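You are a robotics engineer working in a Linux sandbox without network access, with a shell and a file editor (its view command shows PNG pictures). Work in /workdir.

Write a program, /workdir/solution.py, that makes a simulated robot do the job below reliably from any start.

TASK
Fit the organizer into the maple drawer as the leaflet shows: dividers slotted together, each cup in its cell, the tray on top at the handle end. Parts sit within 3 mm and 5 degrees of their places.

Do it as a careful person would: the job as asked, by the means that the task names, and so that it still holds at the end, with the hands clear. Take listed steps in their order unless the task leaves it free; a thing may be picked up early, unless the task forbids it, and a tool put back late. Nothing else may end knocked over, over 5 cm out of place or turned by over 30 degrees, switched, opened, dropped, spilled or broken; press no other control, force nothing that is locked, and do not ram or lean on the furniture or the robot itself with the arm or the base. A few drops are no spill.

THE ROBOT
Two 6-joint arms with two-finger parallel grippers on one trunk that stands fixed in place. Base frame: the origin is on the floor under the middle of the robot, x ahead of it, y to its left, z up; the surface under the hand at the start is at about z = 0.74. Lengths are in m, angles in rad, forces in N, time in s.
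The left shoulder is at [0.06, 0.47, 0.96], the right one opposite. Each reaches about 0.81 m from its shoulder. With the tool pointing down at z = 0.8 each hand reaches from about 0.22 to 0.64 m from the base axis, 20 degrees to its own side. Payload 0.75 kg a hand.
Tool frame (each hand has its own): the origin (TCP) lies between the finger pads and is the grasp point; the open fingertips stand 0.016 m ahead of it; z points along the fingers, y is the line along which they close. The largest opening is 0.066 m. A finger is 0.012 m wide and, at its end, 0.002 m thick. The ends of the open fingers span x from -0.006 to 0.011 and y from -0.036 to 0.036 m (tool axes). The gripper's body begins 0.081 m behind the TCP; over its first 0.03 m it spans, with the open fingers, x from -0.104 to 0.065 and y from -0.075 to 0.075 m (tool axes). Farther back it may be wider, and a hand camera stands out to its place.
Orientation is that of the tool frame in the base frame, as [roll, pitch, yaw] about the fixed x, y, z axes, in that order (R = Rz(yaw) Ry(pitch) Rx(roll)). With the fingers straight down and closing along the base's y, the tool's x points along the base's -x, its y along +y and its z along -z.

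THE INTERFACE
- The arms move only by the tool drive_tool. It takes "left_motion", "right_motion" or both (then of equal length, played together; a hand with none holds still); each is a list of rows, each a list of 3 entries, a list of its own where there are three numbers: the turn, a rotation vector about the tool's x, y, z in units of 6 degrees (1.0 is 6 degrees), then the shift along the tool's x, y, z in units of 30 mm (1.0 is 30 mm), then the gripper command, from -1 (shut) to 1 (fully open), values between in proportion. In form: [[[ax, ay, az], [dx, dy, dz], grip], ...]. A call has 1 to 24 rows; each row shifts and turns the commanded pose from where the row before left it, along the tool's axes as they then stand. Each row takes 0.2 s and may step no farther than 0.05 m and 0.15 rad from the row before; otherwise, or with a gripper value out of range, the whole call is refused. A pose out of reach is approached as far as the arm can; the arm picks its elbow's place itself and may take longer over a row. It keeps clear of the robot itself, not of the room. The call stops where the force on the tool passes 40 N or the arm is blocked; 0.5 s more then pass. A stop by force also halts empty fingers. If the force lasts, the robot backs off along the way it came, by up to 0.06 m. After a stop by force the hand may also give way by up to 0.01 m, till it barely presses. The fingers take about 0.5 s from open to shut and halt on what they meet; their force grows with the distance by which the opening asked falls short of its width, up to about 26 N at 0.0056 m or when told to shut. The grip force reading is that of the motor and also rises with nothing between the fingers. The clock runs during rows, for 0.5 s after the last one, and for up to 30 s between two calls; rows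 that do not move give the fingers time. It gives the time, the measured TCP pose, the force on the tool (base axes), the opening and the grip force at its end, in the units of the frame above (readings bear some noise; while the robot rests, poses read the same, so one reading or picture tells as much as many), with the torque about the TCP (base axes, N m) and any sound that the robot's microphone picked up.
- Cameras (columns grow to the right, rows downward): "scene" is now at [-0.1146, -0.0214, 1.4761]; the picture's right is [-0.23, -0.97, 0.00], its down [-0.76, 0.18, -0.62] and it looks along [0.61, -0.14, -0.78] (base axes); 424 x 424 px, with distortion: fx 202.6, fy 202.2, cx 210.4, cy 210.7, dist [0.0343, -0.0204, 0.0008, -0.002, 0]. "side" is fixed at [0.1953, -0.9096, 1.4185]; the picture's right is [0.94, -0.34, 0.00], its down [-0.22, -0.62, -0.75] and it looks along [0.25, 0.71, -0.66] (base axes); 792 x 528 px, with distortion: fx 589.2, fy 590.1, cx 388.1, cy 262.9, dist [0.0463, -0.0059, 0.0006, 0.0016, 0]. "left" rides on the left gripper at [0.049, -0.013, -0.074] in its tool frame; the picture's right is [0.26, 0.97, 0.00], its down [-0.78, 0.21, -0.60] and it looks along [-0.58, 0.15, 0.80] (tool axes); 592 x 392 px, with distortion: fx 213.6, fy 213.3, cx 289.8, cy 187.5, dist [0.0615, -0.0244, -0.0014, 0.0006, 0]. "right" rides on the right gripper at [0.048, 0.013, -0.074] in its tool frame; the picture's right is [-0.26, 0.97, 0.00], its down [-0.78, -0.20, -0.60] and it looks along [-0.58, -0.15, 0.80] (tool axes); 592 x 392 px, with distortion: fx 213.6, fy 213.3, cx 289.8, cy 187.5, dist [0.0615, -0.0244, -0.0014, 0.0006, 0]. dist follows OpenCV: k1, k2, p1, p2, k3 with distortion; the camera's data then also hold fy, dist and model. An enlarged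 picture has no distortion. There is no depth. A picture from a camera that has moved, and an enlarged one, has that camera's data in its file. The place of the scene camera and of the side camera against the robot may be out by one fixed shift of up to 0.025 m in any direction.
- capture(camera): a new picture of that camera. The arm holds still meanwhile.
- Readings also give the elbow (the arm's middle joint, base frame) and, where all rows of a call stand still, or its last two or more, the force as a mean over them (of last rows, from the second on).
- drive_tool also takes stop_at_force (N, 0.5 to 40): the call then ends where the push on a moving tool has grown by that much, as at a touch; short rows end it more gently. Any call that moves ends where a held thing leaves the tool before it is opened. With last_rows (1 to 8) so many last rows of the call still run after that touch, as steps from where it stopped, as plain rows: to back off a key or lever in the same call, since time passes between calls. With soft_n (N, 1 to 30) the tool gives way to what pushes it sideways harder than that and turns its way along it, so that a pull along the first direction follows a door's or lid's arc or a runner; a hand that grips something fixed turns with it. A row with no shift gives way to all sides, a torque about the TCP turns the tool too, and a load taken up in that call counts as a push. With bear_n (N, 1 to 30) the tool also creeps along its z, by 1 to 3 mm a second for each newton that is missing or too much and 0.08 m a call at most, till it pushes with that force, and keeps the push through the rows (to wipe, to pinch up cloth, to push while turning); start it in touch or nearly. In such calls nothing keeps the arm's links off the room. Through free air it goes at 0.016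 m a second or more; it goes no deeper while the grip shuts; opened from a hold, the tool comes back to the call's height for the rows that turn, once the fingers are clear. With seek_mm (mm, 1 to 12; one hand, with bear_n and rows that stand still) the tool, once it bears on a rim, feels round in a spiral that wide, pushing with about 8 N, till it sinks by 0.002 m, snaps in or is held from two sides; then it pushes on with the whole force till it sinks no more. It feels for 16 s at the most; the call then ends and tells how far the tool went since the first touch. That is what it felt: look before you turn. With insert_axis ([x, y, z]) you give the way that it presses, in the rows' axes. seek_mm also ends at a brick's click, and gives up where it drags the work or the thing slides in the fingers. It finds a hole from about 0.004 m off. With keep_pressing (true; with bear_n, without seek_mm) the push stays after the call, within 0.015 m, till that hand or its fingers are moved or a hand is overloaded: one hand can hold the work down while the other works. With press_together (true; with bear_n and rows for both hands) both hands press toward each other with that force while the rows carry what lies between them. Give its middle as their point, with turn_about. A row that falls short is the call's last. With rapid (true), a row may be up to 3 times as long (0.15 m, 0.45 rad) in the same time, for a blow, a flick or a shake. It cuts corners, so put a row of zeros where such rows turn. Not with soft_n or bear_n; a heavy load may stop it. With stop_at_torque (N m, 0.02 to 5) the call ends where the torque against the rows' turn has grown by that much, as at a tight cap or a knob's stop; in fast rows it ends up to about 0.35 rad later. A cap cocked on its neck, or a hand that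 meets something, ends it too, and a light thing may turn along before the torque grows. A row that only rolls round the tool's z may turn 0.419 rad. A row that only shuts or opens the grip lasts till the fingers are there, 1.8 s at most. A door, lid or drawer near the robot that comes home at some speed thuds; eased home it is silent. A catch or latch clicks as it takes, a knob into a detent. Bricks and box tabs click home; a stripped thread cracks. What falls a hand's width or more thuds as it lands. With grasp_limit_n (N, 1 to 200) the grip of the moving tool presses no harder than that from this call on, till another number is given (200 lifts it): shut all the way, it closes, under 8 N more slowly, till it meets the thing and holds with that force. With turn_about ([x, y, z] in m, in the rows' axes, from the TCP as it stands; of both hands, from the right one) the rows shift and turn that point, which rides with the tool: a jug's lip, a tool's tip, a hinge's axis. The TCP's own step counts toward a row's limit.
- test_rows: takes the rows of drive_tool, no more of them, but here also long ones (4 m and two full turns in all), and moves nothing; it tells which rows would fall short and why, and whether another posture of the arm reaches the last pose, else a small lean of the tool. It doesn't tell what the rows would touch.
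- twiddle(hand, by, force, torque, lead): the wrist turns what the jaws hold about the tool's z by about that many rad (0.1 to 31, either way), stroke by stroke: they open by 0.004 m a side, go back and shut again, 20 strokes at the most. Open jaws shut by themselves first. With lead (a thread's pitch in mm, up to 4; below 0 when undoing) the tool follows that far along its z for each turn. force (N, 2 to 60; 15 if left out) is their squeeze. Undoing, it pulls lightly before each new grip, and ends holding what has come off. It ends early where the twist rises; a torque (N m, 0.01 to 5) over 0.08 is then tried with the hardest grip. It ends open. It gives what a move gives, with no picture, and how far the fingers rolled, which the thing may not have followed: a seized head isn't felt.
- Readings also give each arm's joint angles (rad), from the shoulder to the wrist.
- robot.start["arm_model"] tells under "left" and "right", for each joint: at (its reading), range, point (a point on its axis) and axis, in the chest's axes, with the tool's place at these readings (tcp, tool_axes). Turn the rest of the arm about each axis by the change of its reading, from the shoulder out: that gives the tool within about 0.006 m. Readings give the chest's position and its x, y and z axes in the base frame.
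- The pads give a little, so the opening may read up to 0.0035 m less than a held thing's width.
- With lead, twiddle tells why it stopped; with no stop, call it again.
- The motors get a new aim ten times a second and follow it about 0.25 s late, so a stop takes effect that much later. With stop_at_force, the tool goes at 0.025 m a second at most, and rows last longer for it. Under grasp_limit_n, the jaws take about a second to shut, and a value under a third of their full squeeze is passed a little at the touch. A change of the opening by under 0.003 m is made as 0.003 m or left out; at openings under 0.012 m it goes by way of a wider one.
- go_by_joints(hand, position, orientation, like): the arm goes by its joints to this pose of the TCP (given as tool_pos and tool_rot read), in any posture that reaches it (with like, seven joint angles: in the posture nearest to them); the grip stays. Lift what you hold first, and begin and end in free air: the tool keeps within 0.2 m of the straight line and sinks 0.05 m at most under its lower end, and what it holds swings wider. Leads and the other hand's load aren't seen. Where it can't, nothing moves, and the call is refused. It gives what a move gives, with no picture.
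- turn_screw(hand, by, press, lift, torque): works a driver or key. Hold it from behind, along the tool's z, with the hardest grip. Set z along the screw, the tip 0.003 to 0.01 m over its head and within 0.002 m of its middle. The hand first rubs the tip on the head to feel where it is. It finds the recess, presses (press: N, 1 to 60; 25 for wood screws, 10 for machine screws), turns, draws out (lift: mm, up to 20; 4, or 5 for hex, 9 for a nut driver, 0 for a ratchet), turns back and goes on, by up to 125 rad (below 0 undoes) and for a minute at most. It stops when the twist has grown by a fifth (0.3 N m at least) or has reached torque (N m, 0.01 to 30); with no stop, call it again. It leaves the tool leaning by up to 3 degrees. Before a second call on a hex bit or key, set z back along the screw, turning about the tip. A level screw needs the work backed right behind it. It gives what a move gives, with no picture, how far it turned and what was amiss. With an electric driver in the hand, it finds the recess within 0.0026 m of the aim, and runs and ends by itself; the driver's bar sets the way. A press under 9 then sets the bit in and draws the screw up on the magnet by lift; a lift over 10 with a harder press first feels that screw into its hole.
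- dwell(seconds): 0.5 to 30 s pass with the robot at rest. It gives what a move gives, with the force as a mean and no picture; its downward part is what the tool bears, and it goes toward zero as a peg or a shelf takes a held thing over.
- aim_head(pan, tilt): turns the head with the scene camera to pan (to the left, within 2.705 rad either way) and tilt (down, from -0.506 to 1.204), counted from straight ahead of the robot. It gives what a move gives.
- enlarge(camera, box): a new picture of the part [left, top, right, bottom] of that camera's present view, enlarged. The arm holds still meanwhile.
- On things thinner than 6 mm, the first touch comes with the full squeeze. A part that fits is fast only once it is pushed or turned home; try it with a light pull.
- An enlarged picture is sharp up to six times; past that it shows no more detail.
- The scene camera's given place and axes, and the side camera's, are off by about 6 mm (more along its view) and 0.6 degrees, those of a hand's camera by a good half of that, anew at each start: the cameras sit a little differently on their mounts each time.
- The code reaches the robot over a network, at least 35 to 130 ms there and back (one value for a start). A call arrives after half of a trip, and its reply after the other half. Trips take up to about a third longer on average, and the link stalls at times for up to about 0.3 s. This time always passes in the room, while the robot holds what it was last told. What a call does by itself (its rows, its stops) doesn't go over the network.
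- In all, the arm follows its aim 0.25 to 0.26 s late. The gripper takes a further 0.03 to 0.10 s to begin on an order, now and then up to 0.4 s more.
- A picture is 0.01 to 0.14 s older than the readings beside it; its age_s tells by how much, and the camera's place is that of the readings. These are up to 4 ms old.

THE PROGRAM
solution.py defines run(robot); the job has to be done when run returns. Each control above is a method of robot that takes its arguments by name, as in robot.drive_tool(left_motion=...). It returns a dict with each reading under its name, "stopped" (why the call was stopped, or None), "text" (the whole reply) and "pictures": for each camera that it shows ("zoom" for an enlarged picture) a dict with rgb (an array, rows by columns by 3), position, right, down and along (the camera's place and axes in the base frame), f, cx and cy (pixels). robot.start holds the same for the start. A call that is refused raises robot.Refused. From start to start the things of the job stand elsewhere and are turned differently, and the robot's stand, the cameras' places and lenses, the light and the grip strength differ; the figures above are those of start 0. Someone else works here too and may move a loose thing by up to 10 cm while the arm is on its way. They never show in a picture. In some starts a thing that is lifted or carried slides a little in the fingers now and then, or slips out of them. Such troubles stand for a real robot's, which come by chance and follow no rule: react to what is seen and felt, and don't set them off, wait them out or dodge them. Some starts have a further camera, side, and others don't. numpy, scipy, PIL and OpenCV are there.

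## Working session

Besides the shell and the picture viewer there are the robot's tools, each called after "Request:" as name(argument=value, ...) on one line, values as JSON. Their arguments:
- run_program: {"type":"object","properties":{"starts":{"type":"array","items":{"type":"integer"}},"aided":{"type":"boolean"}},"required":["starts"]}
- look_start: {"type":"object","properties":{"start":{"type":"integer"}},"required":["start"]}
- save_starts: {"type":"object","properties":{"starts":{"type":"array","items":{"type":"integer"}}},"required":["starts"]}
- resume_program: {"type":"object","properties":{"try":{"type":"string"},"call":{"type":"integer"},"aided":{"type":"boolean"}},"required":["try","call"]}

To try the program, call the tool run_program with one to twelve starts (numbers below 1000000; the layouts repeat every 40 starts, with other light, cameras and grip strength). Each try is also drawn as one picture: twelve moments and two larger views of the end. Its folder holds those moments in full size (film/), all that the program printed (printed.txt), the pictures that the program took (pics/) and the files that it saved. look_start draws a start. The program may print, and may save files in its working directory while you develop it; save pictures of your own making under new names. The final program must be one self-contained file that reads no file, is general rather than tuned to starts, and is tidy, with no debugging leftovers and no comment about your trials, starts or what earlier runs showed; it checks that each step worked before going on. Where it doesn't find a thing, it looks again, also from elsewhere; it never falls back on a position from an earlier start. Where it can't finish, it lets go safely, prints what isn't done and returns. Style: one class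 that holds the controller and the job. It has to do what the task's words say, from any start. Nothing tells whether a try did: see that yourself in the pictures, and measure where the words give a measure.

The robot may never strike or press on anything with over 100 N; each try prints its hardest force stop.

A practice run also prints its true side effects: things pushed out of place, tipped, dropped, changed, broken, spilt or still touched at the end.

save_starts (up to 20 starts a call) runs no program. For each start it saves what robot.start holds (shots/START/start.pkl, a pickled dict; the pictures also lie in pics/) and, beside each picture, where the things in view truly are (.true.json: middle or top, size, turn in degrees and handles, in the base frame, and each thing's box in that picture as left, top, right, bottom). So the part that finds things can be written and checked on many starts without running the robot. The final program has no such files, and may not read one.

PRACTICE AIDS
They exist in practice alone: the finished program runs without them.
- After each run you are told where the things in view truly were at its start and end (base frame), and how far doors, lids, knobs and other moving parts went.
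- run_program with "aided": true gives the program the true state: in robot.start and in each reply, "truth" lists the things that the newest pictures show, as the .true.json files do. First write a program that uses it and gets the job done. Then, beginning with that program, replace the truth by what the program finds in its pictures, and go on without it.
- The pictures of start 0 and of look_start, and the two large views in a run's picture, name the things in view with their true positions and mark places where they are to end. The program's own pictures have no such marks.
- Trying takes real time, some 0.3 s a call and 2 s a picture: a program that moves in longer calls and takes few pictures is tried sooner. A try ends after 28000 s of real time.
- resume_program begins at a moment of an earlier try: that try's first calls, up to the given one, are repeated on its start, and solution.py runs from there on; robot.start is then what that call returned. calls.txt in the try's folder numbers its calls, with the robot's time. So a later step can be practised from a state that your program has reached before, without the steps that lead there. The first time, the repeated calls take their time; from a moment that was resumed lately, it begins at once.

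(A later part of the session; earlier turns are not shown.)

```bash
cd /workdir; cat src/a_geom.py src/b_vision.py
```

```text
"""Fit the organizer into the maple drawer: dividers, cups, then the tray.

The parts are known by their drawings. Their edges are matched in the pictures,
and one Kalman filter keeps their poses together with the errors of the cameras
and of the arms' joints. Every step is planned on that estimate and then checked.
"""
from collections import Counter
from contextlib import suppress
from copy import deepcopy
from functools import cache, partial
from itertools import product
from types import SimpleNamespace as Record

import cv2
import numpy as np
from scipy.spatial import cKDTree
from scipy.spatial.transform import Rotation

MM = 1e-3
DEG = np.pi / 180
UP = np.array([0.0, 0.0, 1.0])
HANDS = ("left", "right")
PARTNER = dict(zip(HANDS, HANDS[::-1]))
TABLE_Z = 0.74
WORK_AREA = np.array([(0.22, 0.82), (-0.76, 0.58)])


# ---------------------------------------------------------------- rigid motions

def rot(vector):
    return Rotation.from_rotvec(vector).as_matrix()


def rotvec(matrix):
    return Rotation.from_matrix(matrix).as_rotvec()


def frame(position=(0, 0, 0), axes=np.eye(3)):
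    pose = np.eye(4)
    pose[:3, :3], pose[:3, 3] = axes, position
    return pose


def flat(x, y, z, yaw=0.0):
    return frame((x, y, z), rot(UP * yaw))


def inv(pose):
    return frame(-pose[:3, :3].T @ pose[:3, 3], pose[:3, :3].T)


def apply(pose, points):
    """Points carried by a pose, or by each of a stack of poses."""
    shift = pose[:3, 3] if pose.ndim == 2 else pose[..., None, :3, 3]
    return np.asarray(points) @ np.swapaxes(pose[..., :3, :3], -1, -2) + shift


def nudge(pose, twist):
    """The pose shifted, and turned about its own origin, in base axes."""
    return frame(pose[:3, 3] + twist[:3], rot(twist[3:]) @ pose[:3, :3])


def offset(start, end):
    """The twist that nudges one pose onto another."""
    return np.r_[end[:3, 3] - start[:3, 3], rotvec(end[:3, :3] @ start[:3, :3].T)]


def lifted(pose, height):
    return frame(UP * height) @ pose


def adjoint(pose):
    """Carries a twist from the pose's own frame to the base frame."""
    axes = pose[:3, :3]
    return np.block([[axes, np.cross(pose[:3, 3], axes.T).T], [np.zeros((3, 3)), axes]])


def spread(shift, turn):
    """Six standard deviations from millimetres and degrees."""
    return np.r_[np.ones(3) * shift * MM, np.ones(3) * turn * DEG]


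def eased(count):
    """Shares of a way, one for each of so many rows, with a soft start and end."""
    share = np.arange(1, count + 1) / count
    return share - 0.7 * np.sin(2 * np.pi * share) / (2 * np.pi)


def curve(start, middle, end, shares):
    """Points on the parabola through three points."""
    shares = shares[:, None]
    return start + shares * (end - start) + 4 * shares * (1 - shares) * (middle - (start + end) / 2)


# ---------------------------------------------------------------- the parts' drawings (mm)

TABLE, MAPLE, WALNUT, WHITE, BLUE = range(5)
# Brightness, yellowness and blueness of each material's side and top, against the table's.
LOOKS = np.array([
    [[0.0, 0.0, 0.0], [0.0, 0.0, 0.0]],
    [[-0.15, 0.09, -0.19], [0.45, 0.08, 0.0]],
    [[-1.0, -0.02, 0.05], [-0.2, -0.04, 0.09]],
    [[0.15, 0.02, 0.33], [0.7, 0.03, 0.23]],
    [[-0.6, 0.0, 1.37], [-0.05, 0.01, 1.02]]])
LOOK_SPREAD = np.array([0.45, 0.07, 0.3])
# The bounds within which a material's look lies.
TINTS = {
    MAPLE: ([-0.8, 0.04, -0.5], [1.5, 0.25, 0.15]),
    WALNUT: ([-2.5, -0.2, -0.3], [-0.15, -0.02, 0.35]),
    WHITE: ([-0.35, -0.04, 0.12], [1.5, 0.08, 0.6]),
    BLUE: ([-2.0, -0.08, 0.55], [0.6, 0.09, 3.0])}


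def solid(boxes, filleted=False):
    """A shape made of boxes (x, y and z spans, material, radii of the x, y and z edges). Filleted hollows show no edge."""
    spans = np.array([box[:3] for box in boxes], float) * MM
    low, high = spans.min(2), spans.max(2)
    edges = []
    for lo, hi, box in zip(low, high, boxes):
        for a, one, two in product(range(3), (-1, 1), (-1, 1)):
            along, b, c = np.roll(np.eye(3), -a, 0)
            b, c = b * one, c * two
            corner = np.where(b + c > 0, hi, lo) * (1 - along)
            points = corner + np.arange(lo[a] + 1.5 * MM, hi[a] - 1.4 * MM, MM)[:, None] * along
            probes = points[:, None, None] + 0.2 * MM * np.array([b + c, b - c, c - b, -b - c])[:, None]
            filled = ((probes > low) & (probes < high)).all(3).any(2).sum(1)
            trim = max(box[4][:a] + box[4][a + 1:]) * MM
            keep = np.isin(filled, 1 if filleted else (1, 3)) & (points[:, a] > low[:, a].min() + trim) & (points[:, a] < high[:, a].max() - trim)
            rest = np.tile(np.r_[along, b, c, len(edges)], (len(points), 1))
            edges.append(np.c_[points, rest, (filled == 1) * box[4][a] * MM][keep])
    edges = np.vstack(edges)
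    return Record(low=low, high=high, material=np.array([box[3] for box in boxes]), boxes=boxes,
                  points=edges[:, :3], along=edges[:, 3:6], faces=edges[:, 6:12].reshape(-1, 2, 3),
                  edge=edges[:, 12].astype(int), taper=np.zeros((len(edges), 3)), radius=edges[:, 13],
                  corners=np.array(list(product(*zip(low.min(0), high.max(0))))))


def slotted(half, slots):
    """The spans that slots of 7 mm leave of a length."""
    ends = [-half] + [slot + side for slot in slots for side in (-3.5, 3.5)] + [half]
    return list(zip(ends[::2], ends[1::2]))


def tub(a, b, height, wall, floor, draft, material, radii):
    """An open box whose sides stand in by `draft` at the foot."""
    boxes = [((wall - a, a - wall), (wall - b, b - wall), (0, floor))]
    for s in (-1, 1):
        boxes += [((-a, a), (s * b, s * (b - wall)), (0, height)),
                  ((s * a, s * (a - wall)), (wall - b, b - wall), (0, height))]
    shape = solid([(*box, material, radii) for box in boxes], filleted=draft > 0)
    shape.taper = draft * (1 - shape.points[:, 2:] / (height * MM)) / [a, b, np.inf]
    return shape


def drawer_shape():
    boxes = [((-154, 154), (-104, 104), (0, 8))]
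    for s in (-1, 1):
        boxes += [((-162, 162), (104 * s, 112 * s), (0, 71.5)), ((154 * s, 162 * s), (-104, 104), (0, 71.5))]
        boxes += [(x, (99.8 * s, 104 * s), (8, 48)) for x in slotted(154, CROSS_SLOTS)]
        boxes += [((149.8 * s, 154 * s), y, (8, 48)) for y in slotted(99.8, LONG_SLOTS)]
    front = [((-180.5, -162), (-125, 125), (0, 100), WHITE, (2.2, 2.2, 2.2)), ((-217, -205), (-60, 60), (45.5, 57.5), WHITE, (6, 6, 6))]
    return solid([(*box, MAPLE, EASED) for box in boxes] + front)


def divider_shape(half, slots, whole, notched):
    boxes = [((-half, half), (-3, 3), whole)] + [(x, (-3, 3), notched) for x in slotted(half, slots)]
    return solid([(*box, WALNUT, EASED) for box in boxes])


def rack_shape():
    boxes = [((-150, 150), (-85, 85), (0, 6))]
    boxes += [((64 * s, 76 * s), y, (6, 20)) for s in (-1, 1) for y in slotted(85, RACK_SLOTS)]
    return solid([(*box, MAPLE, EASED) for box in boxes])


EASED = (0.6, 0.6, 0.6)
LONG_SLOTS, CROSS_SLOTS, RACK_SLOTS = (-35, 35), (20, 85), (-63, -21, 21, 63)
SHAPES = {
    "drawer": drawer_shape(),
    "rack": rack_shape(),
    "long": divider_shape(153.5, CROSS_SLOTS, (0, 20), (20, 40)),
    "cross": divider_shape(103.5, LONG_SLOTS, (20, 40), (0, 20)),
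    "white": tub(28, 28, 60, 3, 2.5, 2, WHITE, (1, 1, 6)),
    "blue": tub(28, 28, 60, 3, 2.5, 2, BLUE, (1, 1, 6)),
    "tray": tub(28, 103, 22, 4, 4.5, 0, WALNUT, (1.3, 1.3, 2))}


# ---------------------------------------------------------------- pictures

# The shares of its edges that pictures must show: to keep a thing that is hard to see, to measure it,
# to take it as found, and to search no further.
FAINT, CONFIRMED, FOUND, SURE = 0.3, 0.45, 0.62, 0.75
SUNK = 3 * MM


def camera_pose(picture):
    return frame(picture["position"], rot(rotvec(np.array([picture["right"], picture["down"], picture["along"]], float).T)))


def make_view(picture):
    """A picture without distortion, with its gradients and its colours in log terms."""
    rgb, f = np.ascontiguousarray(picture["rgb"]), picture["f"]
    free = np.ones(rgb.shape[:2], np.uint8)
    if "dist" in picture:
        lens, ideal = (np.array([[f, 0, picture["cx"]], [0, fy, picture["cy"]], [0, 0, 1]]) for fy in (picture["fy"], f))
        maps = cv2.initUndistortRectifyMap(lens, np.array(picture["dist"], float), None, ideal, rgb.shape[1::-1], cv2.CV_32FC1)
        rgb = cv2.remap(rgb, *maps, cv2.INTER_CUBIC, borderMode=cv2.BORDER_REPLICATE)
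        free = cv2.erode(cv2.remap(free, *maps, cv2.INTER_NEAREST), np.ones((3, 3)))
    smooth = cv2.GaussianBlur(rgb.astype(np.float32), (0, 0), 0.8)
    red, green, blue = np.log(smooth + 8).transpose(2, 0, 1)
    bright = (red + green + blue) / 3
    # Shade warms every colour; the terms in `bright` take that out.
    look = np.dstack([bright, green - (red + blue) / 2 + 0.06 * bright, blue - red - 0.45 * bright])
    return Record(rgb=rgb, f=f, centre=np.array([picture["cx"], picture["cy"]]), free=free, pose=camera_pose(picture),
                  gx=cv2.Sobel(smooth, -1, 1, 0) / 8, gy=cv2.Sobel(smooth, -1, 0, 1) / 8, look=look)


def stitch(tiles):
    """Enlarged pictures of one camera, joined into one."""
    f = np.mean([tile["f"] for tile in tiles])
    centres = np.array([[tile["cx"], tile["cy"]] for tile in tiles])
    centre = centres.max(0)
    size = (centre - centres.min(0) + tiles[0]["rgb"].shape[1::-1]).astype(int)
    rgb = np.zeros((size[1], size[0], 3), np.uint8)
    for tile, own in zip(tiles, centres):
        scale = f / tile["f"]
        cv2.warpAffine(np.ascontiguousarray(tile["rgb"]), np.c_[np.eye(2) * scale, centre - scale * own],
                       tuple(size.tolist()), rgb, cv2.INTER_LINEAR, cv2.BORDER_TRANSPARENT)
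    return dict(tiles[0], rgb=rgb, f=f, cx=centre[0], cy=centre[1])


def project(view, points):
    """The pixels and depths of points."""
    local = apply(inv(view.pose), points)
    return view.centre + view.f * local[..., :2] / np.maximum(local[..., 2:], MM), local[..., 2]


def sample(image, pixels):
    return cv2.remap(image, pixels.astype(np.float32), None, cv2.INTER_LINEAR)


def cast(view, pixels, bodies, favourite, shrink=0.0):
    """What the pixels would show: depth, material, face and whether that face looks up.

    The favourite body still shows where it is reckoned to be sunk a little into another."""
    rays = np.c_[(pixels - view.centre) / view.f, np.ones(len(pixels))] @ view.pose[:3, :3].T
    every = np.arange(len(rays))
    depth, material = np.full(len(rays), 9.0), np.full(len(rays), TABLE)
    face, top = np.full(len(rays), -1), np.ones(len(rays), int)
    for k, (shape, pose) in enumerate(bodies):
        eye, way = apply(inv(pose), view.pose[:3, 3]), (rays @ pose[:3, :3])[:, None] + 1e-12
        ends = (shape.low + shrink - eye) / way, (shape.high - shrink - eye) / way
        entry = np.minimum(*ends)
        reach = entry.max(2)
        reach[(reach > np.maximum(*ends).min(2)) | (reach < 0)] = np.inf
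        box = reach.argmin(1)
        reach = reach[every, box] + SUNK * (k != favourite)
        hit = reach < depth
        axis = entry[every, box].argmax(1)[hit]
        depth[hit], material[hit] = reach[hit], shape.material[box[hit]]
        face[hit], top[hit] = 3 * k + axis, np.abs(pose[2, axis]) > 0.7
    return depth, material, face, top


def pick(record, keep):
    return Record(**{name: values[keep] for name, values in vars(record).items()})


def join(records):
    return Record(**{name: np.concatenate([vars(record)[name] for record in records]) for name in vars(records[0])})


def spaced(view, points, along, gap):
    """Those points of straight edges that lie in the free part of a view, some pixels apart."""
    pixel, depth = project(view, points)
    tangent = project(view, points + along * MM)[0] - pixel
    step = np.linalg.norm(tangent, axis=1) + 1e-9
    keep = (depth > 0.03) & (pixel > 4).all(1) & (pixel < np.array(view.free.shape[::-1]) - 5).all(1)
    keep[keep] = view.free[pixel[keep, 1].astype(int), pixel[keep, 0].astype(int)]
    keep &= np.diff(np.cumsum(step * keep) // gap, prepend=-1) > 0
    return pick(Record(index=np.arange(len(points)), point=points, pixel=pixel, depth=depth,
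                       normal=tangent[:, ::-1] * [-1, 1] / step[:, None]), keep)


def outline(view, bodies, k, gap=8, clean=True):
    """The visible edges of one of the bodies, each with the change of colour expected across it."""
    shape, pose = bodies[k]
    e = spaced(view, apply(pose, shape.points), shape.along @ pose[:3, :3].T, gap)
    e = pick(e, cast(view, e.pixel, bodies, k, 0.05 * MM)[0] > e.depth - 0.1 * MM)
    across = np.vstack([e.pixel + side * e.normal for side in (-2, -0.3, 0.3, 2)])
    depth, material, face, top = (values.reshape(4, -1) for values in cast(view, across, bodies, k))
    jumps = np.diff(depth, axis=0)
    jump = np.sign(jumps[1]) * (np.abs(jumps[1]) > np.abs(jumps[::2]).max(0) + SUNK + MM)
    e.sides, e.edge = material[[0, 3]].T, shape.edge[e.index]
    e.change = LOOKS[material[3], top[3]] - LOOKS[material[0], top[0]]
    e.change[:, 0] -= 0.4 * jump * ~e.change.any(1)
    keep = e.change.any(1)
    if clean:
        keep &= (face[0] == face[1]) & (face[2] == face[3]) & (material[0] == material[1]) & (material[2] == material[3])
    # A rounded edge shows where the line of sight grazes it, or else at its middle.
    faces, radius = shape.faces[e.index] @ pose[:3, :3].T, shape.radius[e.index]
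    facing = np.einsum("nfi,ni->nf", faces, view.pose[:3, 3] - e.point)
    grazed = facing.prod(1) < 0
    share = np.where(grazed[:, None], np.abs(facing[:, ::-1]), 1.0)
    share /= np.linalg.norm(share, axis=1, keepdims=True)
    e.point = apply(pose, (shape.points * (1 - shape.taper))[e.index]) + np.einsum("n,nf,nfi->ni", radius, share - 1, faces)
    e.pixel = project(view, e.point)[0]
    return pick(e, keep & (grazed | (radius < 2.5 * MM)))


def agreement(seen, expected):
    """How well a change of colour agrees with the expected one, from -1 to 1."""
    seen, expected = seen / LOOK_SPREAD, expected / LOOK_SPREAD
    return (seen * expected).sum(-1) / np.sqrt(((seen ** 2).sum(-1) + 0.01) * ((expected ** 2).sum(-1) + 0.25))


def edges_near(view, e, reach, keep):
    """For each edge point, the likeliest edges across it in the picture: distances and weights."""
    steps = np.arange(-reach - 3, reach + 4)
    normal, tangent = e.normal[:, None], e.normal[:, None, ::-1] * [1, -1]
    line = e.pixel[:, None] + steps[:, None] * normal
    gx, gy, look, free = (np.mean([sample(image, line + side * tangent) for side in (-3, -1, 1, 3)], 0)
                          for image in (view.gx, view.gy, view.look, view.free.astype(np.float32)))
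    across, along = (np.linalg.norm(gx * way[..., :1] + gy * way[..., 1:], axis=2) for way in (normal, tangent))
    before, here, after = across[:, 2:-4], across[:, 3:-3], across[:, 4:-2]
    peak = (here > before) & (here >= after) & (free[:, 1:-5] > 0.99) & (free[:, 5:-1] > 0.99)
    distance = steps[3:-3] + peak * 0.5 * (before - after) / np.minimum(before - 2 * here + after, -1e-6)
    colour = agreement(look[:, 5:-1] - look[:, 1:-5], e.change[:, None])
    weight = (peak * here ** 2 / (here ** 2 + 12) * np.exp(-0.5 * (along[:, 3:-3] / (0.25 * here + 0.7)) ** 2)
              / (1 + np.exp(0.6 - 6 * colour)))
    best = np.argsort(-weight, 1)[:, :keep]
    return np.take_along_axis(distance, best, 1), np.take_along_axis(weight, best, 1)


def slots_shown(view, divider, others):
    """How well a picture bears out a divider's slots: above zero for, below zero against."""
    shape, e = divider[0], outline(view, [divider, *others], 0, 5)
    e = pick(e, (shape.along[e.index, 0] == 0) & (np.abs(shape.points[e.index, 0]) < shape.high.max() - 5 * MM))
    if not len(e.index):
        return 0.0
    weight = edges_near(view, e, int(np.clip(3 * MM * view.f / e.depth.mean(), 2, 20)), 1)[1][:, 0]
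    _, edge, size = np.unique(e.edge, return_inverse=True, return_counts=True)
    return (weight - 0.25) @ size[edge] ** -0.5


def sight(views, bodies, root, state, limit):
    """The edge points of the first bodies in all views, how they move with the state, and the pictures' edges near them."""
    parts = []
    for v, (view, twists) in enumerate(zip(views, root)):
        moved = [(shape, nudge(pose, own @ state)) for (shape, pose), own in zip(bodies, twists)] + bodies[len(twists):]
        for k, own in enumerate(twists):
            e = outline(view, moved, k)
            count, pair = len(e.index), v * len(twists) + k
            if count:
                pull = np.c_[e.normal * view.f, -(e.normal * (e.pixel - view.centre)).sum(1)] / e.depth[:, None] @ view.pose[:3, :3].T
                e.gain = np.c_[pull, np.cross(e.point - moved[k][1][:3, 3], pull)] @ own
                doubt = np.percentile(np.linalg.norm(e.gain, axis=1), 80)
                e.distance, e.weight = edges_near(view, e, int(np.clip(3 * min(doubt, limit) + 3, 5, 70)), 5 if limit > 5 else 3)
                e.pair, e.doubt, e.edge = np.full(count, pair), np.full(count, doubt), e.edge + 1000 * pair
                e.noise = (0.2 * MM * view.f / e.depth) ** 2
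                parts.append(e)
    return join(parts) if parts else None


def match(e, state, limit, starts):
    """Slides edge points onto the pictures' edges, from several starts, within `limit` pixels."""
    gain, unit, wide = e.gain, np.eye(len(state)), np.minimum(e.doubt, limit)
    _, edge, size = np.unique(e.edge, return_inverse=True, return_counts=True)
    share = size[edge] ** -0.5
    moves = np.random.default_rng(0).normal(size=(starts if wide.max() > 1.2 else 1, len(state))) * (wide / e.doubt).min()
    moves[0] = 0
    for blur in np.maximum(np.outer(0.75 ** np.arange(13), np.maximum(0.35 * wide, 1)), np.sqrt(0.8 + e.noise)):
        miss = e.distance - (moves @ gain.T)[..., None]
        odds = e.weight * np.exp(-0.5 * (miss / blur[:, None]) ** 2)
        trust = share / (odds.sum(2) + 0.1) / blur ** 2
        curve = (gain.T * (odds.sum(2) * trust)[:, None]) @ gain + unit
        push = ((odds * miss).sum(2) * trust) @ gain - state - moves
        moves = moves + 1.3 * np.linalg.solve(curve, push[..., None])[..., 0]
    merit = (np.log1p(odds.max(2) / 0.1) - 0.7) @ share - 0.5 * ((state + moves) ** 2).sum(1)
    results = []
    for k in np.argsort(-merit):
        if len(results) < 3 and all(np.abs(gain @ (moves[k] - other.move)).max() > 4 for other in results):
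            chosen = np.arange(len(gain)), odds[k].argmax(1)
            good = odds[k][chosen] / (odds[k][chosen] + 0.1)
            count, shown = np.bincount(e.pair), np.bincount(e.pair, good > 0.6)
            # The points of one edge share their errors, so each edge counts as two readings.
            trust = good / (0.16 + np.bincount(edge, good)[edge] / 2 * (0.06 + e.noise)) * ((shown > CONFIRMED * count) | (count < 10))[e.pair]
            information = gain.T * trust @ gain + unit
            found = state + np.linalg.solve(information, gain.T * trust @ e.distance[chosen] - state)
            results.append(Record(state=found, move=moves[k], merit=merit[k], information=information, edges=e, good=good > 0.6))
    return results


def fit(views, bodies, root, reach):
    """The state that best lays the first bodies' edges on those of all the pictures.

    In each view each of these bodies is nudged by root[view, body] @ state; the state is a priori a unit normal."""
    beam = [Record(state=np.zeros(root.shape[-1]))]
    for limit, starts, keep in ((reach, 64, 3), (min(reach, 5), 16, 2), (1.5, 1, 1), (1.0, 1, 1)):
        sights = [(sight(views, bodies, root, guess.state, limit), guess.state) for guess in beam]
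        results = sorted((result for e, state in sights if e for result in match(e, state, limit, starts)), key=lambda result: -result.merit)
        if not results:
            return None
        beam = [result for result in results[:keep] if result.merit > results[0].merit - 30]
    best, pairs = beam[0], root.shape[:2]
    best.count, good = (np.bincount(best.edges.pair, values, np.prod(pairs)).reshape(pairs) for values in (None, best.good))
    best.share = good / np.maximum(best.count, 1)
    return best
```

```bash
cd /workdir; cat src/b_wsearch.py src/c_arm.py
```

```text
def overhead(view, known, material, grid=3 * MM):
    """The changes of colour and of a material's tint, by direction, as they would be seen looking straight down."""
    eye, axes = view.pose[:3, 3], np.array([[0, -1, 0], [-1, 0, 0], [0, 0, -1.0]])
    (near, far), (right, left) = WORK_AREA + [-0.3, 0.4]
    above = Record(pose=frame(eye, axes), f=(eye[2] - TABLE_Z) / grid, centre=np.array([left - eye[1], far - eye[0]]) / grid)
    above.free = np.ones((int((far - near) / grid), int((left - right) / grid)), np.uint8)
    pixels = np.dstack(np.indices(above.free.shape)[::-1])
    ground = eye + np.dstack([(pixels - above.centre) / above.f, above.free]) * (eye[2] - TABLE_Z) @ axes
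    source = project(view, ground)[0]
    free = cv2.erode(sample(view.free * (view.rgb.max(2) > 0), source), np.ones((5, 5)))
    look = sample(cv2.GaussianBlur(view.look, (0, 0), 0.6), source)
    table = (free > 0) & (np.abs(ground[..., :2] - WORK_AREA.mean(1)) < 0.4 * np.ptp(WORK_AREA, axis=1)).all(2)
    look -= np.median(look[table], 0) if table.any() else 0
    tint = cv2.inRange(look, *map(np.array, TINTS[material])) / 255
    look = cv2.GaussianBlur(np.dstack([look / LOOK_SPREAD, tint]).astype(np.float32), (0, 0), 0.7)
    for shape, pose in known:
        cv2.fillConvexPoly(free, cv2.convexHull(project(above, apply(pose, shape.points))[0].astype(np.int32)), 0)
    steps = [1.5 * np.array([np.cos(turn), np.sin(turn)]) for turn in np.arange(16) * np.pi / 8]
    above.changes = np.array([sample(look, pixels + step) - sample(look, pixels - step) for step in steps]) * free[..., None]
    above.changes[..., :3] /= np.sqrt((above.changes[..., :3] ** 2).sum(3, keepdims=True) + 0.15)
    above.material = material
    return above


def scan(view, group, area, turns, reach=30):
    """Scores and level poses, within an area, at which a group of bodies that stand together may be."""
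    windows = np.lib.stride_tricks.sliding_window_view(view.changes, (2 * reach + 1,) * 2, (1, 2))
    height = np.mean([apply(pose, shape.corners)[:, 2].max() for shape, pose in group])
    grid = (view.pose[2, 3] - TABLE_Z - 0.7 * height) / view.f
    span = 2 * reach * grid
    cells = [(low + high + span * np.arange(1 - count, count, 2)) / 2 for low, high in area for count in [np.ceil((high - low) / span)]]
    found = []
    for x, y, yaws in product(*cells, np.array_split(turns, max(int(np.ptp(turns) / 0.35), 1))):
        middle = flat(x, y, TABLE_Z, yaws.mean())
        e = join([outline(view, [(shape, middle @ pose) for shape, pose in group], k, 3, clean=False) for k in range(len(group))])
        e = pick(e, slice(None, None, len(e.point) // 130 + 1))
        change = e.change / LOOK_SPREAD
        change /= np.sqrt((change ** 2).sum(1, keepdims=True) + 0.25)
        change = np.c_[change, np.diff((e.sides == view.material).astype(int))].astype(np.float32)
        for yaw in yaws if len(change) else ():
            u, v = np.round(project(view, apply(flat(x, y, TABLE_Z, yaw) @ inv(middle), e.point))[0].T).astype(int) - reach
            way = np.round((np.arctan2(*e.normal.T[::-1]) - yaw + yaws.mean()) * 8 / np.pi).astype(int) % 16
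            score = np.tensordot(change, windows[way, v.clip(0, windows.shape[1] - 1), u.clip(0, windows.shape[2] - 1)], 2)
            row, column = np.unravel_index(score.argmax(), score.shape)
            found.append((score.max() / len(change), flat(x - (row - reach) * grid, y - (column - reach) * grid, TABLE_Z, yaw)))
    return found


def spots(found, count=4, each=5):
    """The best of scored poses, without near repeats, in bunches by their place."""
    bunches = []
    for score, pose in sorted(found, key=lambda entry: -entry[0])[:150]:
        bunch = next((bunch for bunch in bunches if np.linalg.norm(bunch.poses[0][:3, 3] - pose[:3, 3]) < 0.06), None)
        if bunch is None:
            bunches.append(Record(score=score, poses=[pose]))
        elif score > 0.75 * bunch.score and all(np.abs(offset(pose, other) / spread(20, 15)).max() > 1 for other in bunch.poses):
            bunch.poses.append(pose)
    return [bunch.poses[:each] for bunch in bunches[:count]]


# ---------------------------------------------------------------- arms

JOINTS = [0, 1, 3, 4, 5, 6]
FINGERTIP = np.array([5, 0, 16]) * MM
FULL_OPENING = 0.066


def links(chain, angles):
    """How each of the six links has moved from where it is with all joints at zero."""
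    turns = rot((angles[..., None] * chain.axes).reshape(-1, 3)).reshape(*angles.shape, 3, 3)
    poses = np.zeros((*angles.shape, 4, 4))
    poses[..., :3, :3], poses[..., 3, 3] = turns, 1
    poses[..., :3, 3] = chain.points - (turns @ chain.points[..., None])[..., 0]
    for k in range(1, 6):
        poses[..., k, :, :] = poses[..., k - 1, :, :] @ poses[..., k, :, :]
    return poses


def forward(chain, angles):
    return links(chain, angles)[..., 5, :, :] @ chain.tool


def screws(chain, angles):
    """The joints' axes as twists about the base frame's origin, in columns."""
    poses = links(chain, angles)
    axes = (poses[:, :3, :3] @ chain.axes[..., None])[..., 0]
    return np.c_[np.cross(apply(poses, chain.points[:, None])[:, 0], axes), axes].T


def make_chain(model, chest):
    axes, points, angles, limits = (np.array(model[key])[JOINTS] for key in ("axis", "point", "at", "range"))
    chain = Record(axes=axes / np.linalg.norm(axes, axis=1, keepdims=True), points=points + chest)
    back = links(chain, -angles)
    return Record(axes=(back[:, :3, :3] @ chain.axes[..., None])[..., 0], limits=limits,
                  points=apply(back, chain.points[:, None])[:, 0],
                  tool=back[5] @ frame(model["tcp"] + chest, rot(rotvec(np.transpose(model["tool_axes"])))))


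def inverse(chain, poses):
    """The joint angles, elbow up, for tool poses; the elbow is straight where they are out of reach."""
    shoulder, elbow, wrist = chain.points[[1, 2, 4]]
    motion = (poses @ inv(chain.tool)).reshape(-1, 4, 4)
    x, y, z = (apply(motion, wrist[None])[:, 0] - shoulder).T
    upper, lower = elbow - shoulder, wrist - elbow
    a, b = np.linalg.norm(upper), np.linalg.norm(lower)
    bend = np.arccos(np.clip((x * x + y * y + z * z - a * a - b * b) / (2 * a * b), -1, 1))
    rise = np.arctan2(np.hypot(x, y), z) - np.arctan2(b * np.sin(bend), a + b * np.cos(bend))
    angles = np.zeros((len(motion), 6))
    angles[:, 0] = np.arctan2(y, x) * np.sign(chain.axes[0, 2])
    angles[:, 1] = rise - np.arctan2(upper[0], upper[2])
    angles[:, 2] = rise + bend - np.arctan2(lower[0], lower[2]) - angles[:, 1]
    basis = np.c_[chain.axes[3], chain.axes[4], np.cross(chain.axes[3], chain.axes[4])]
    rest = basis.T @ np.swapaxes(links(chain, angles)[:, 2, :3, :3], 1, 2) @ motion[:, :3, :3] @ basis
    angles[:, 3] = np.arctan2(rest[:, 1, 0], -rest[:, 2, 0])
    angles[:, 4] = np.arccos(np.clip(rest[:, 0, 0], -1, 1))
    angles[:, 5] = np.arctan2(rest[:, 0, 1], rest[:, 0, 2]) * np.sign(chain.axes[5] @ chain.axes[3])
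    return angles.reshape(*poses.shape[:-2], 6)


def strain(chain, angles):
    """How awkward a posture is; infinite near the ends of the joints' travel or of the reach."""
    low, high = chain.limits.T + [[0.08], [-0.08]]
    low[2], low[3], high[3], low[4] = 0.5, -2.0, 2.0, 0.25
    cost = (np.maximum(1.0 - angles[..., 2], 0) / 0.35) ** 2 + 0.3 * angles[..., 3] ** 2 + 4 * np.maximum(np.abs(angles[..., 5]) - 2.6, 0) ** 2
    return np.where(((angles > low) & (angles < high)).all(-1), cost, np.inf)


def wedge(near, far, gap=6):
    """Points on the hull of two rectangles (x span, y span, z), given in mm."""
    ends = np.array([[[x, y, z] for x in xs for y in ys] for xs, ys, z in (near, far)], float).reshape(2, 2, 2, 3)
    counts = [int(np.linalg.norm(np.diff(ends, axis=k), axis=-1).max() / gap) + 2 for k in range(3)]
    grid = np.array(list(product(*(np.linspace(0, 1, count) for count in counts))))
    weights = np.stack([1 - grid, grid], 2)[(grid % 1 == 0).any(1)]
    return np.einsum("na,nb,nc,abci->ni", weights[:, 0], weights[:, 1], weights[:, 2], ends) * MM


FINGER = [wedge(((0, 10), (0, 2), 16), ((-11, 17), (3, 14), -13), 7),
          wedge(((-11, 17), (3, 14), -13), ((-23, 24), (6, 26), -42), 11),
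          wedge(((-26, 27), (6, 27), -42), ((-28, 29), (8, 28), -78), 15)]
PALM = [wedge(((-21, 21), (-77, 77), -78), ((-21, 21), (-77, 77), -104), 16),
        wedge(((-39, 33), (-30, 30), -87), ((-39, 25), (-30, 30), -220), 25),
        wedge(((-104, -96), (-22, 22), -95), ((-114, -39), (-22, 22), -122), 20),
        wedge(((-114, -39), (-22, 22), -122), ((-85, -39), (-22, 22), -142), 25)]
LENS = wedge(((50, 60), (3, 23), -69), ((36, 68), (3, 23), -90), 15)


def gripper(hand, opening):
    """The gripper's convex pieces as points in the tool's frame."""
    fingers = [(piece + [0, opening / 2, 0]) * [1, side, 1] for piece in FINGER for side in (-1, 1)]
    return fingers + PALM + [LENS * [1, 1 if hand == "right" else -1, 1]]


def gripper_points(hand, opening):
    """The gripper's points and the room that each is to be given."""
    points = np.vstack(gripper(hand, opening))
    return points, np.interp(points[:, 2], [-0.08, 0.0], [8 * MM, 2 * MM])


def limbs(chain, angles):
    """Points along the middle of the upper arm and the forearm."""
    poses = links(chain, angles)
    shoulder, elbow, wrist = (apply(poses[..., k, :, :], chain.points[k:k + 1]) for k in (1, 2, 4))
    share = np.linspace(0, 1, 8)[:, None]
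    return np.concatenate([shoulder + share * (elbow - shoulder), elbow + share * (wrist - elbow)], -2)


def pointing(position, target, roll=0.0):
    """The tool's pose with its fingers toward a target."""
    way = np.subtract(target, position)
    axis = np.cross(-UP, way)
    lean = axis / np.linalg.norm(axis) * np.arctan2(np.linalg.norm(axis), -way[2])
    return frame(position, rot(lean) @ np.diag([-1.0, 1, -1]) @ rot(UP * roll))


def distance(points, bodies, far=0.03):
    """Each point's distance from the nearest body, negative inside, and `far` at the most."""
    result = np.full(points.shape[:-1], far)
    for shape, pose in bodies:
        local = apply(inv(pose), points)
        near = ((local > shape.low.min(0) - far) & (local < shape.high.max(0) + far)).all(-1)
        local, best = local[near], result[near]
        for low, high in zip(shape.low, shape.high):
            out = np.maximum(low - local, local - high)
            best = np.minimum(best, np.linalg.norm(np.maximum(out, 0), axis=1) + np.minimum(out.max(1), 0))
        result[near] = best
    return result


def block(x, y, z):
    return Record(low=np.array([[x[0], y[0], z[0]]]), high=np.array([[x[1], y[1], z[1]]])), np.eye(4)


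# ---------------------------------------------------------------- grasps and places

def make_grasps(kind):
    """Every way to hold a part: the tool's pose in the part's frame, the width held, the opening to come with, a cost."""
    x, y, z = np.eye(3)
    leans = np.arange(-50, 51, 5)
    places = []  # the fingertips' place, the closing axis, the side that the hand comes from, width, opening
    if kind in DIVIDERS:
        half = SHAPES[kind].high[:, 0].max() / MM
        for a in np.arange(-140, 141, 10):
            if abs(a) < half - 10 and all(abs(a - slot) > 9 for slot in (CROSS_SLOTS if kind == "long" else LONG_SLOTS)):
                places.append(((a, 0, 17), y, z, 6, 26))
                if a % 20 == 0:
                    places += [((a, 0, 23), y, -z, 6, 26)] + [((a, -1.5 * s, 20), z, s * y, 40, 60) for s in (-1, 1)]
    elif kind == "drawer":
        places += [((a, 108 * s, 56), y, z, 8, 30) for a in np.arange(-120, 61, 20) for s in (-1, 1)]
        places += [((158, a, 56), x, z, 8, 30) for a in (-60, 0, 60)] + [((-171, a, 86), x, z, 18, 40) for a in (-60, 0, 60)]
    elif kind == "tray":
        for a in np.arange(-80, 81, 20):
            places += [((0, a, 9), x, z, 56, 66), ((0, a, 13), x, -z, 56, 66)]
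            places += [((26 * s, a, 11), x, z, 4, 22) for s in (-1, 1)]
            places += [((14 * s, a, 11), z, s * x, 22, 44) for s in (-1, 1)]
    else:
        for across, other in ((x, y), (y, x)):
            places += [(44 * z, across, z, 55, 66), (16 * z, across, -z, 53, 66)]
            places += [(44 * z + 26 * s * across + a * other, across, z, 3, 22) for s in (-1, 1) for a in (-8, 0, 8)]
            places += [(25 * z + 8 * s * other, across, s * other, 54, 66) for s in (-1, 1)]
    found = []
    for (tip, closing, side, width, opening), flip in product(places, (-1, 1)):
        axes = np.c_[np.cross(flip * closing, -side), flip * closing, -side] @ rot(np.outer(leans * DEG, y))
        poses = np.array([frame(np.array(tip) * MM, turned) for turned in axes]) @ frame(-FINGERTIP)
        free = distance(apply(poses, gripper_points("left", opening * MM)[0]), [(SHAPES[kind], np.eye(4))], 4 * MM).min(1) > 3 * MM
        lever = np.hypot(*tip[:2]) * SHAPES[kind].corners.max() / 0.008
        cost = (leans / 40) ** 2 + (lever * MM) ** 2 + 0.5 * (width < 5) + 3 * (side[2] < 0.5)
        found += [(pose, width * MM, opening * MM, own) for pose, own in zip(poses[free], cost[free])]
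    return Record(**dict(zip(("pose", "width", "opening", "cost"), map(np.array, zip(*found)))))


def crowding(hand, few, many):
    """How much each of a few grasps by one hand (rows) is in the way of each of many by the other."""
    clouds = np.array([apply(pose, gripper_points(PARTNER[hand], opening)[0][::3]) for pose, opening in zip(many.pose, many.opening)])
    trees = [cKDTree(apply(pose, gripper_points(hand, opening)[0])) for pose, opening in zip(few.pose, few.opening)]
    gaps = np.array([tree.query(clouds, distance_upper_bound=0.05)[0].min(1) for tree in trees]).reshape(len(trees), len(clouds))
    return np.where(gaps > 0.02, (np.maximum(0.04 - gaps, 0) / 0.015) ** 2, np.inf)


def cheapest(costs, count, limit=np.inf):
    order = np.argsort(costs)[:count]
    return order[costs[order] < limit]


def make_touches(kind, end):
    """Ways to set the shut fingertips on a divider's top near one end, in the form of grasps."""
    half = SHAPES[kind].high[:, 0].max()
    choices = np.array(list(product((0.4, 0.6, 0.8), (0, 0.3, 0.6), *[np.arange(8) * np.pi / 4] * 2)))
    poses = []
    for share, lean, way, roll in choices:
        axes = rot(lean * np.array([np.cos(way), np.sin(way), 0])) @ np.diag([-1.0, 1, -1]) @ rot(UP * roll)
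        poses.append(frame((end * share * half, 0, 0.04), axes) @ frame(-FINGERTIP))
    cost = 3 * (1 - choices[:, 0]) + 4 * choices[:, 1] ** 2 + np.cos(choices[:, 3]) ** 2
    return Record(pose=np.array(poses), opening=np.zeros(len(poses)), cost=cost)


def attitudes(kind, fallen):
    """How a thing may rest on a level surface: upright, or rolled over about its length."""
    axis, step = np.eye(3)[int(kind == "tray")], 45 if kind in DIVIDERS else 90
    last = 360 if kind == "long" else 181
    turned = [frame(axes=rot(axis * angle * DEG)) for angle in (range(0, last, step) if fallen else [0])]
    base = 0 if kind in STANDS else 3 * MM
    return [lifted(pose, base - apply(pose, SHAPES[kind].corners)[:, 2].min()) for pose in turned]


# Each part's kind and its place in the drawer, in the leaflet's order.
PLAN = {
    "first long divider": ("long", flat(0, -0.035, 0.008)),
    "second long divider": ("long", flat(0, 0.035, 0.008)),
    "first cross divider": ("cross", flat(0.085, 0, 0.008, 90 * DEG)),
    "second cross divider": ("cross", flat(0.020, 0, 0.008, 90 * DEG)),
    "white cup": ("white", flat(0.0525, 0.069, 0.008)),
    "blue cup": ("blue", flat(0.0525, -0.069, 0.008)),
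    "tray": ("tray", flat(-0.100, 0, 0.048))}
DIVIDERS = ("long", "cross")
STANDS = {"drawer": np.array([(0.3, 0.7), (-0.35, 0.2)]), "rack": np.array([(0.3, 0.7), (0.0, 0.55)])}
HALF_TURNS = np.array([frame(0.02 * UP, rot(np.pi * axis)) @ frame(-0.02 * UP) for axis in np.eye(4)[:, 1:]])
SYMMETRY = {"drawer": 1, "rack": 1, "long": 1, "cross": 2, "white": 4, "blue": 4, "tray": 2}


def alike(kind, pose):
    """The poses in which a part looks as it does in this one."""
    return [pose @ flat(0, 0, 0, 2 * np.pi * k / SYMMETRY[kind]) for k in range(SYMMETRY[kind])]
```

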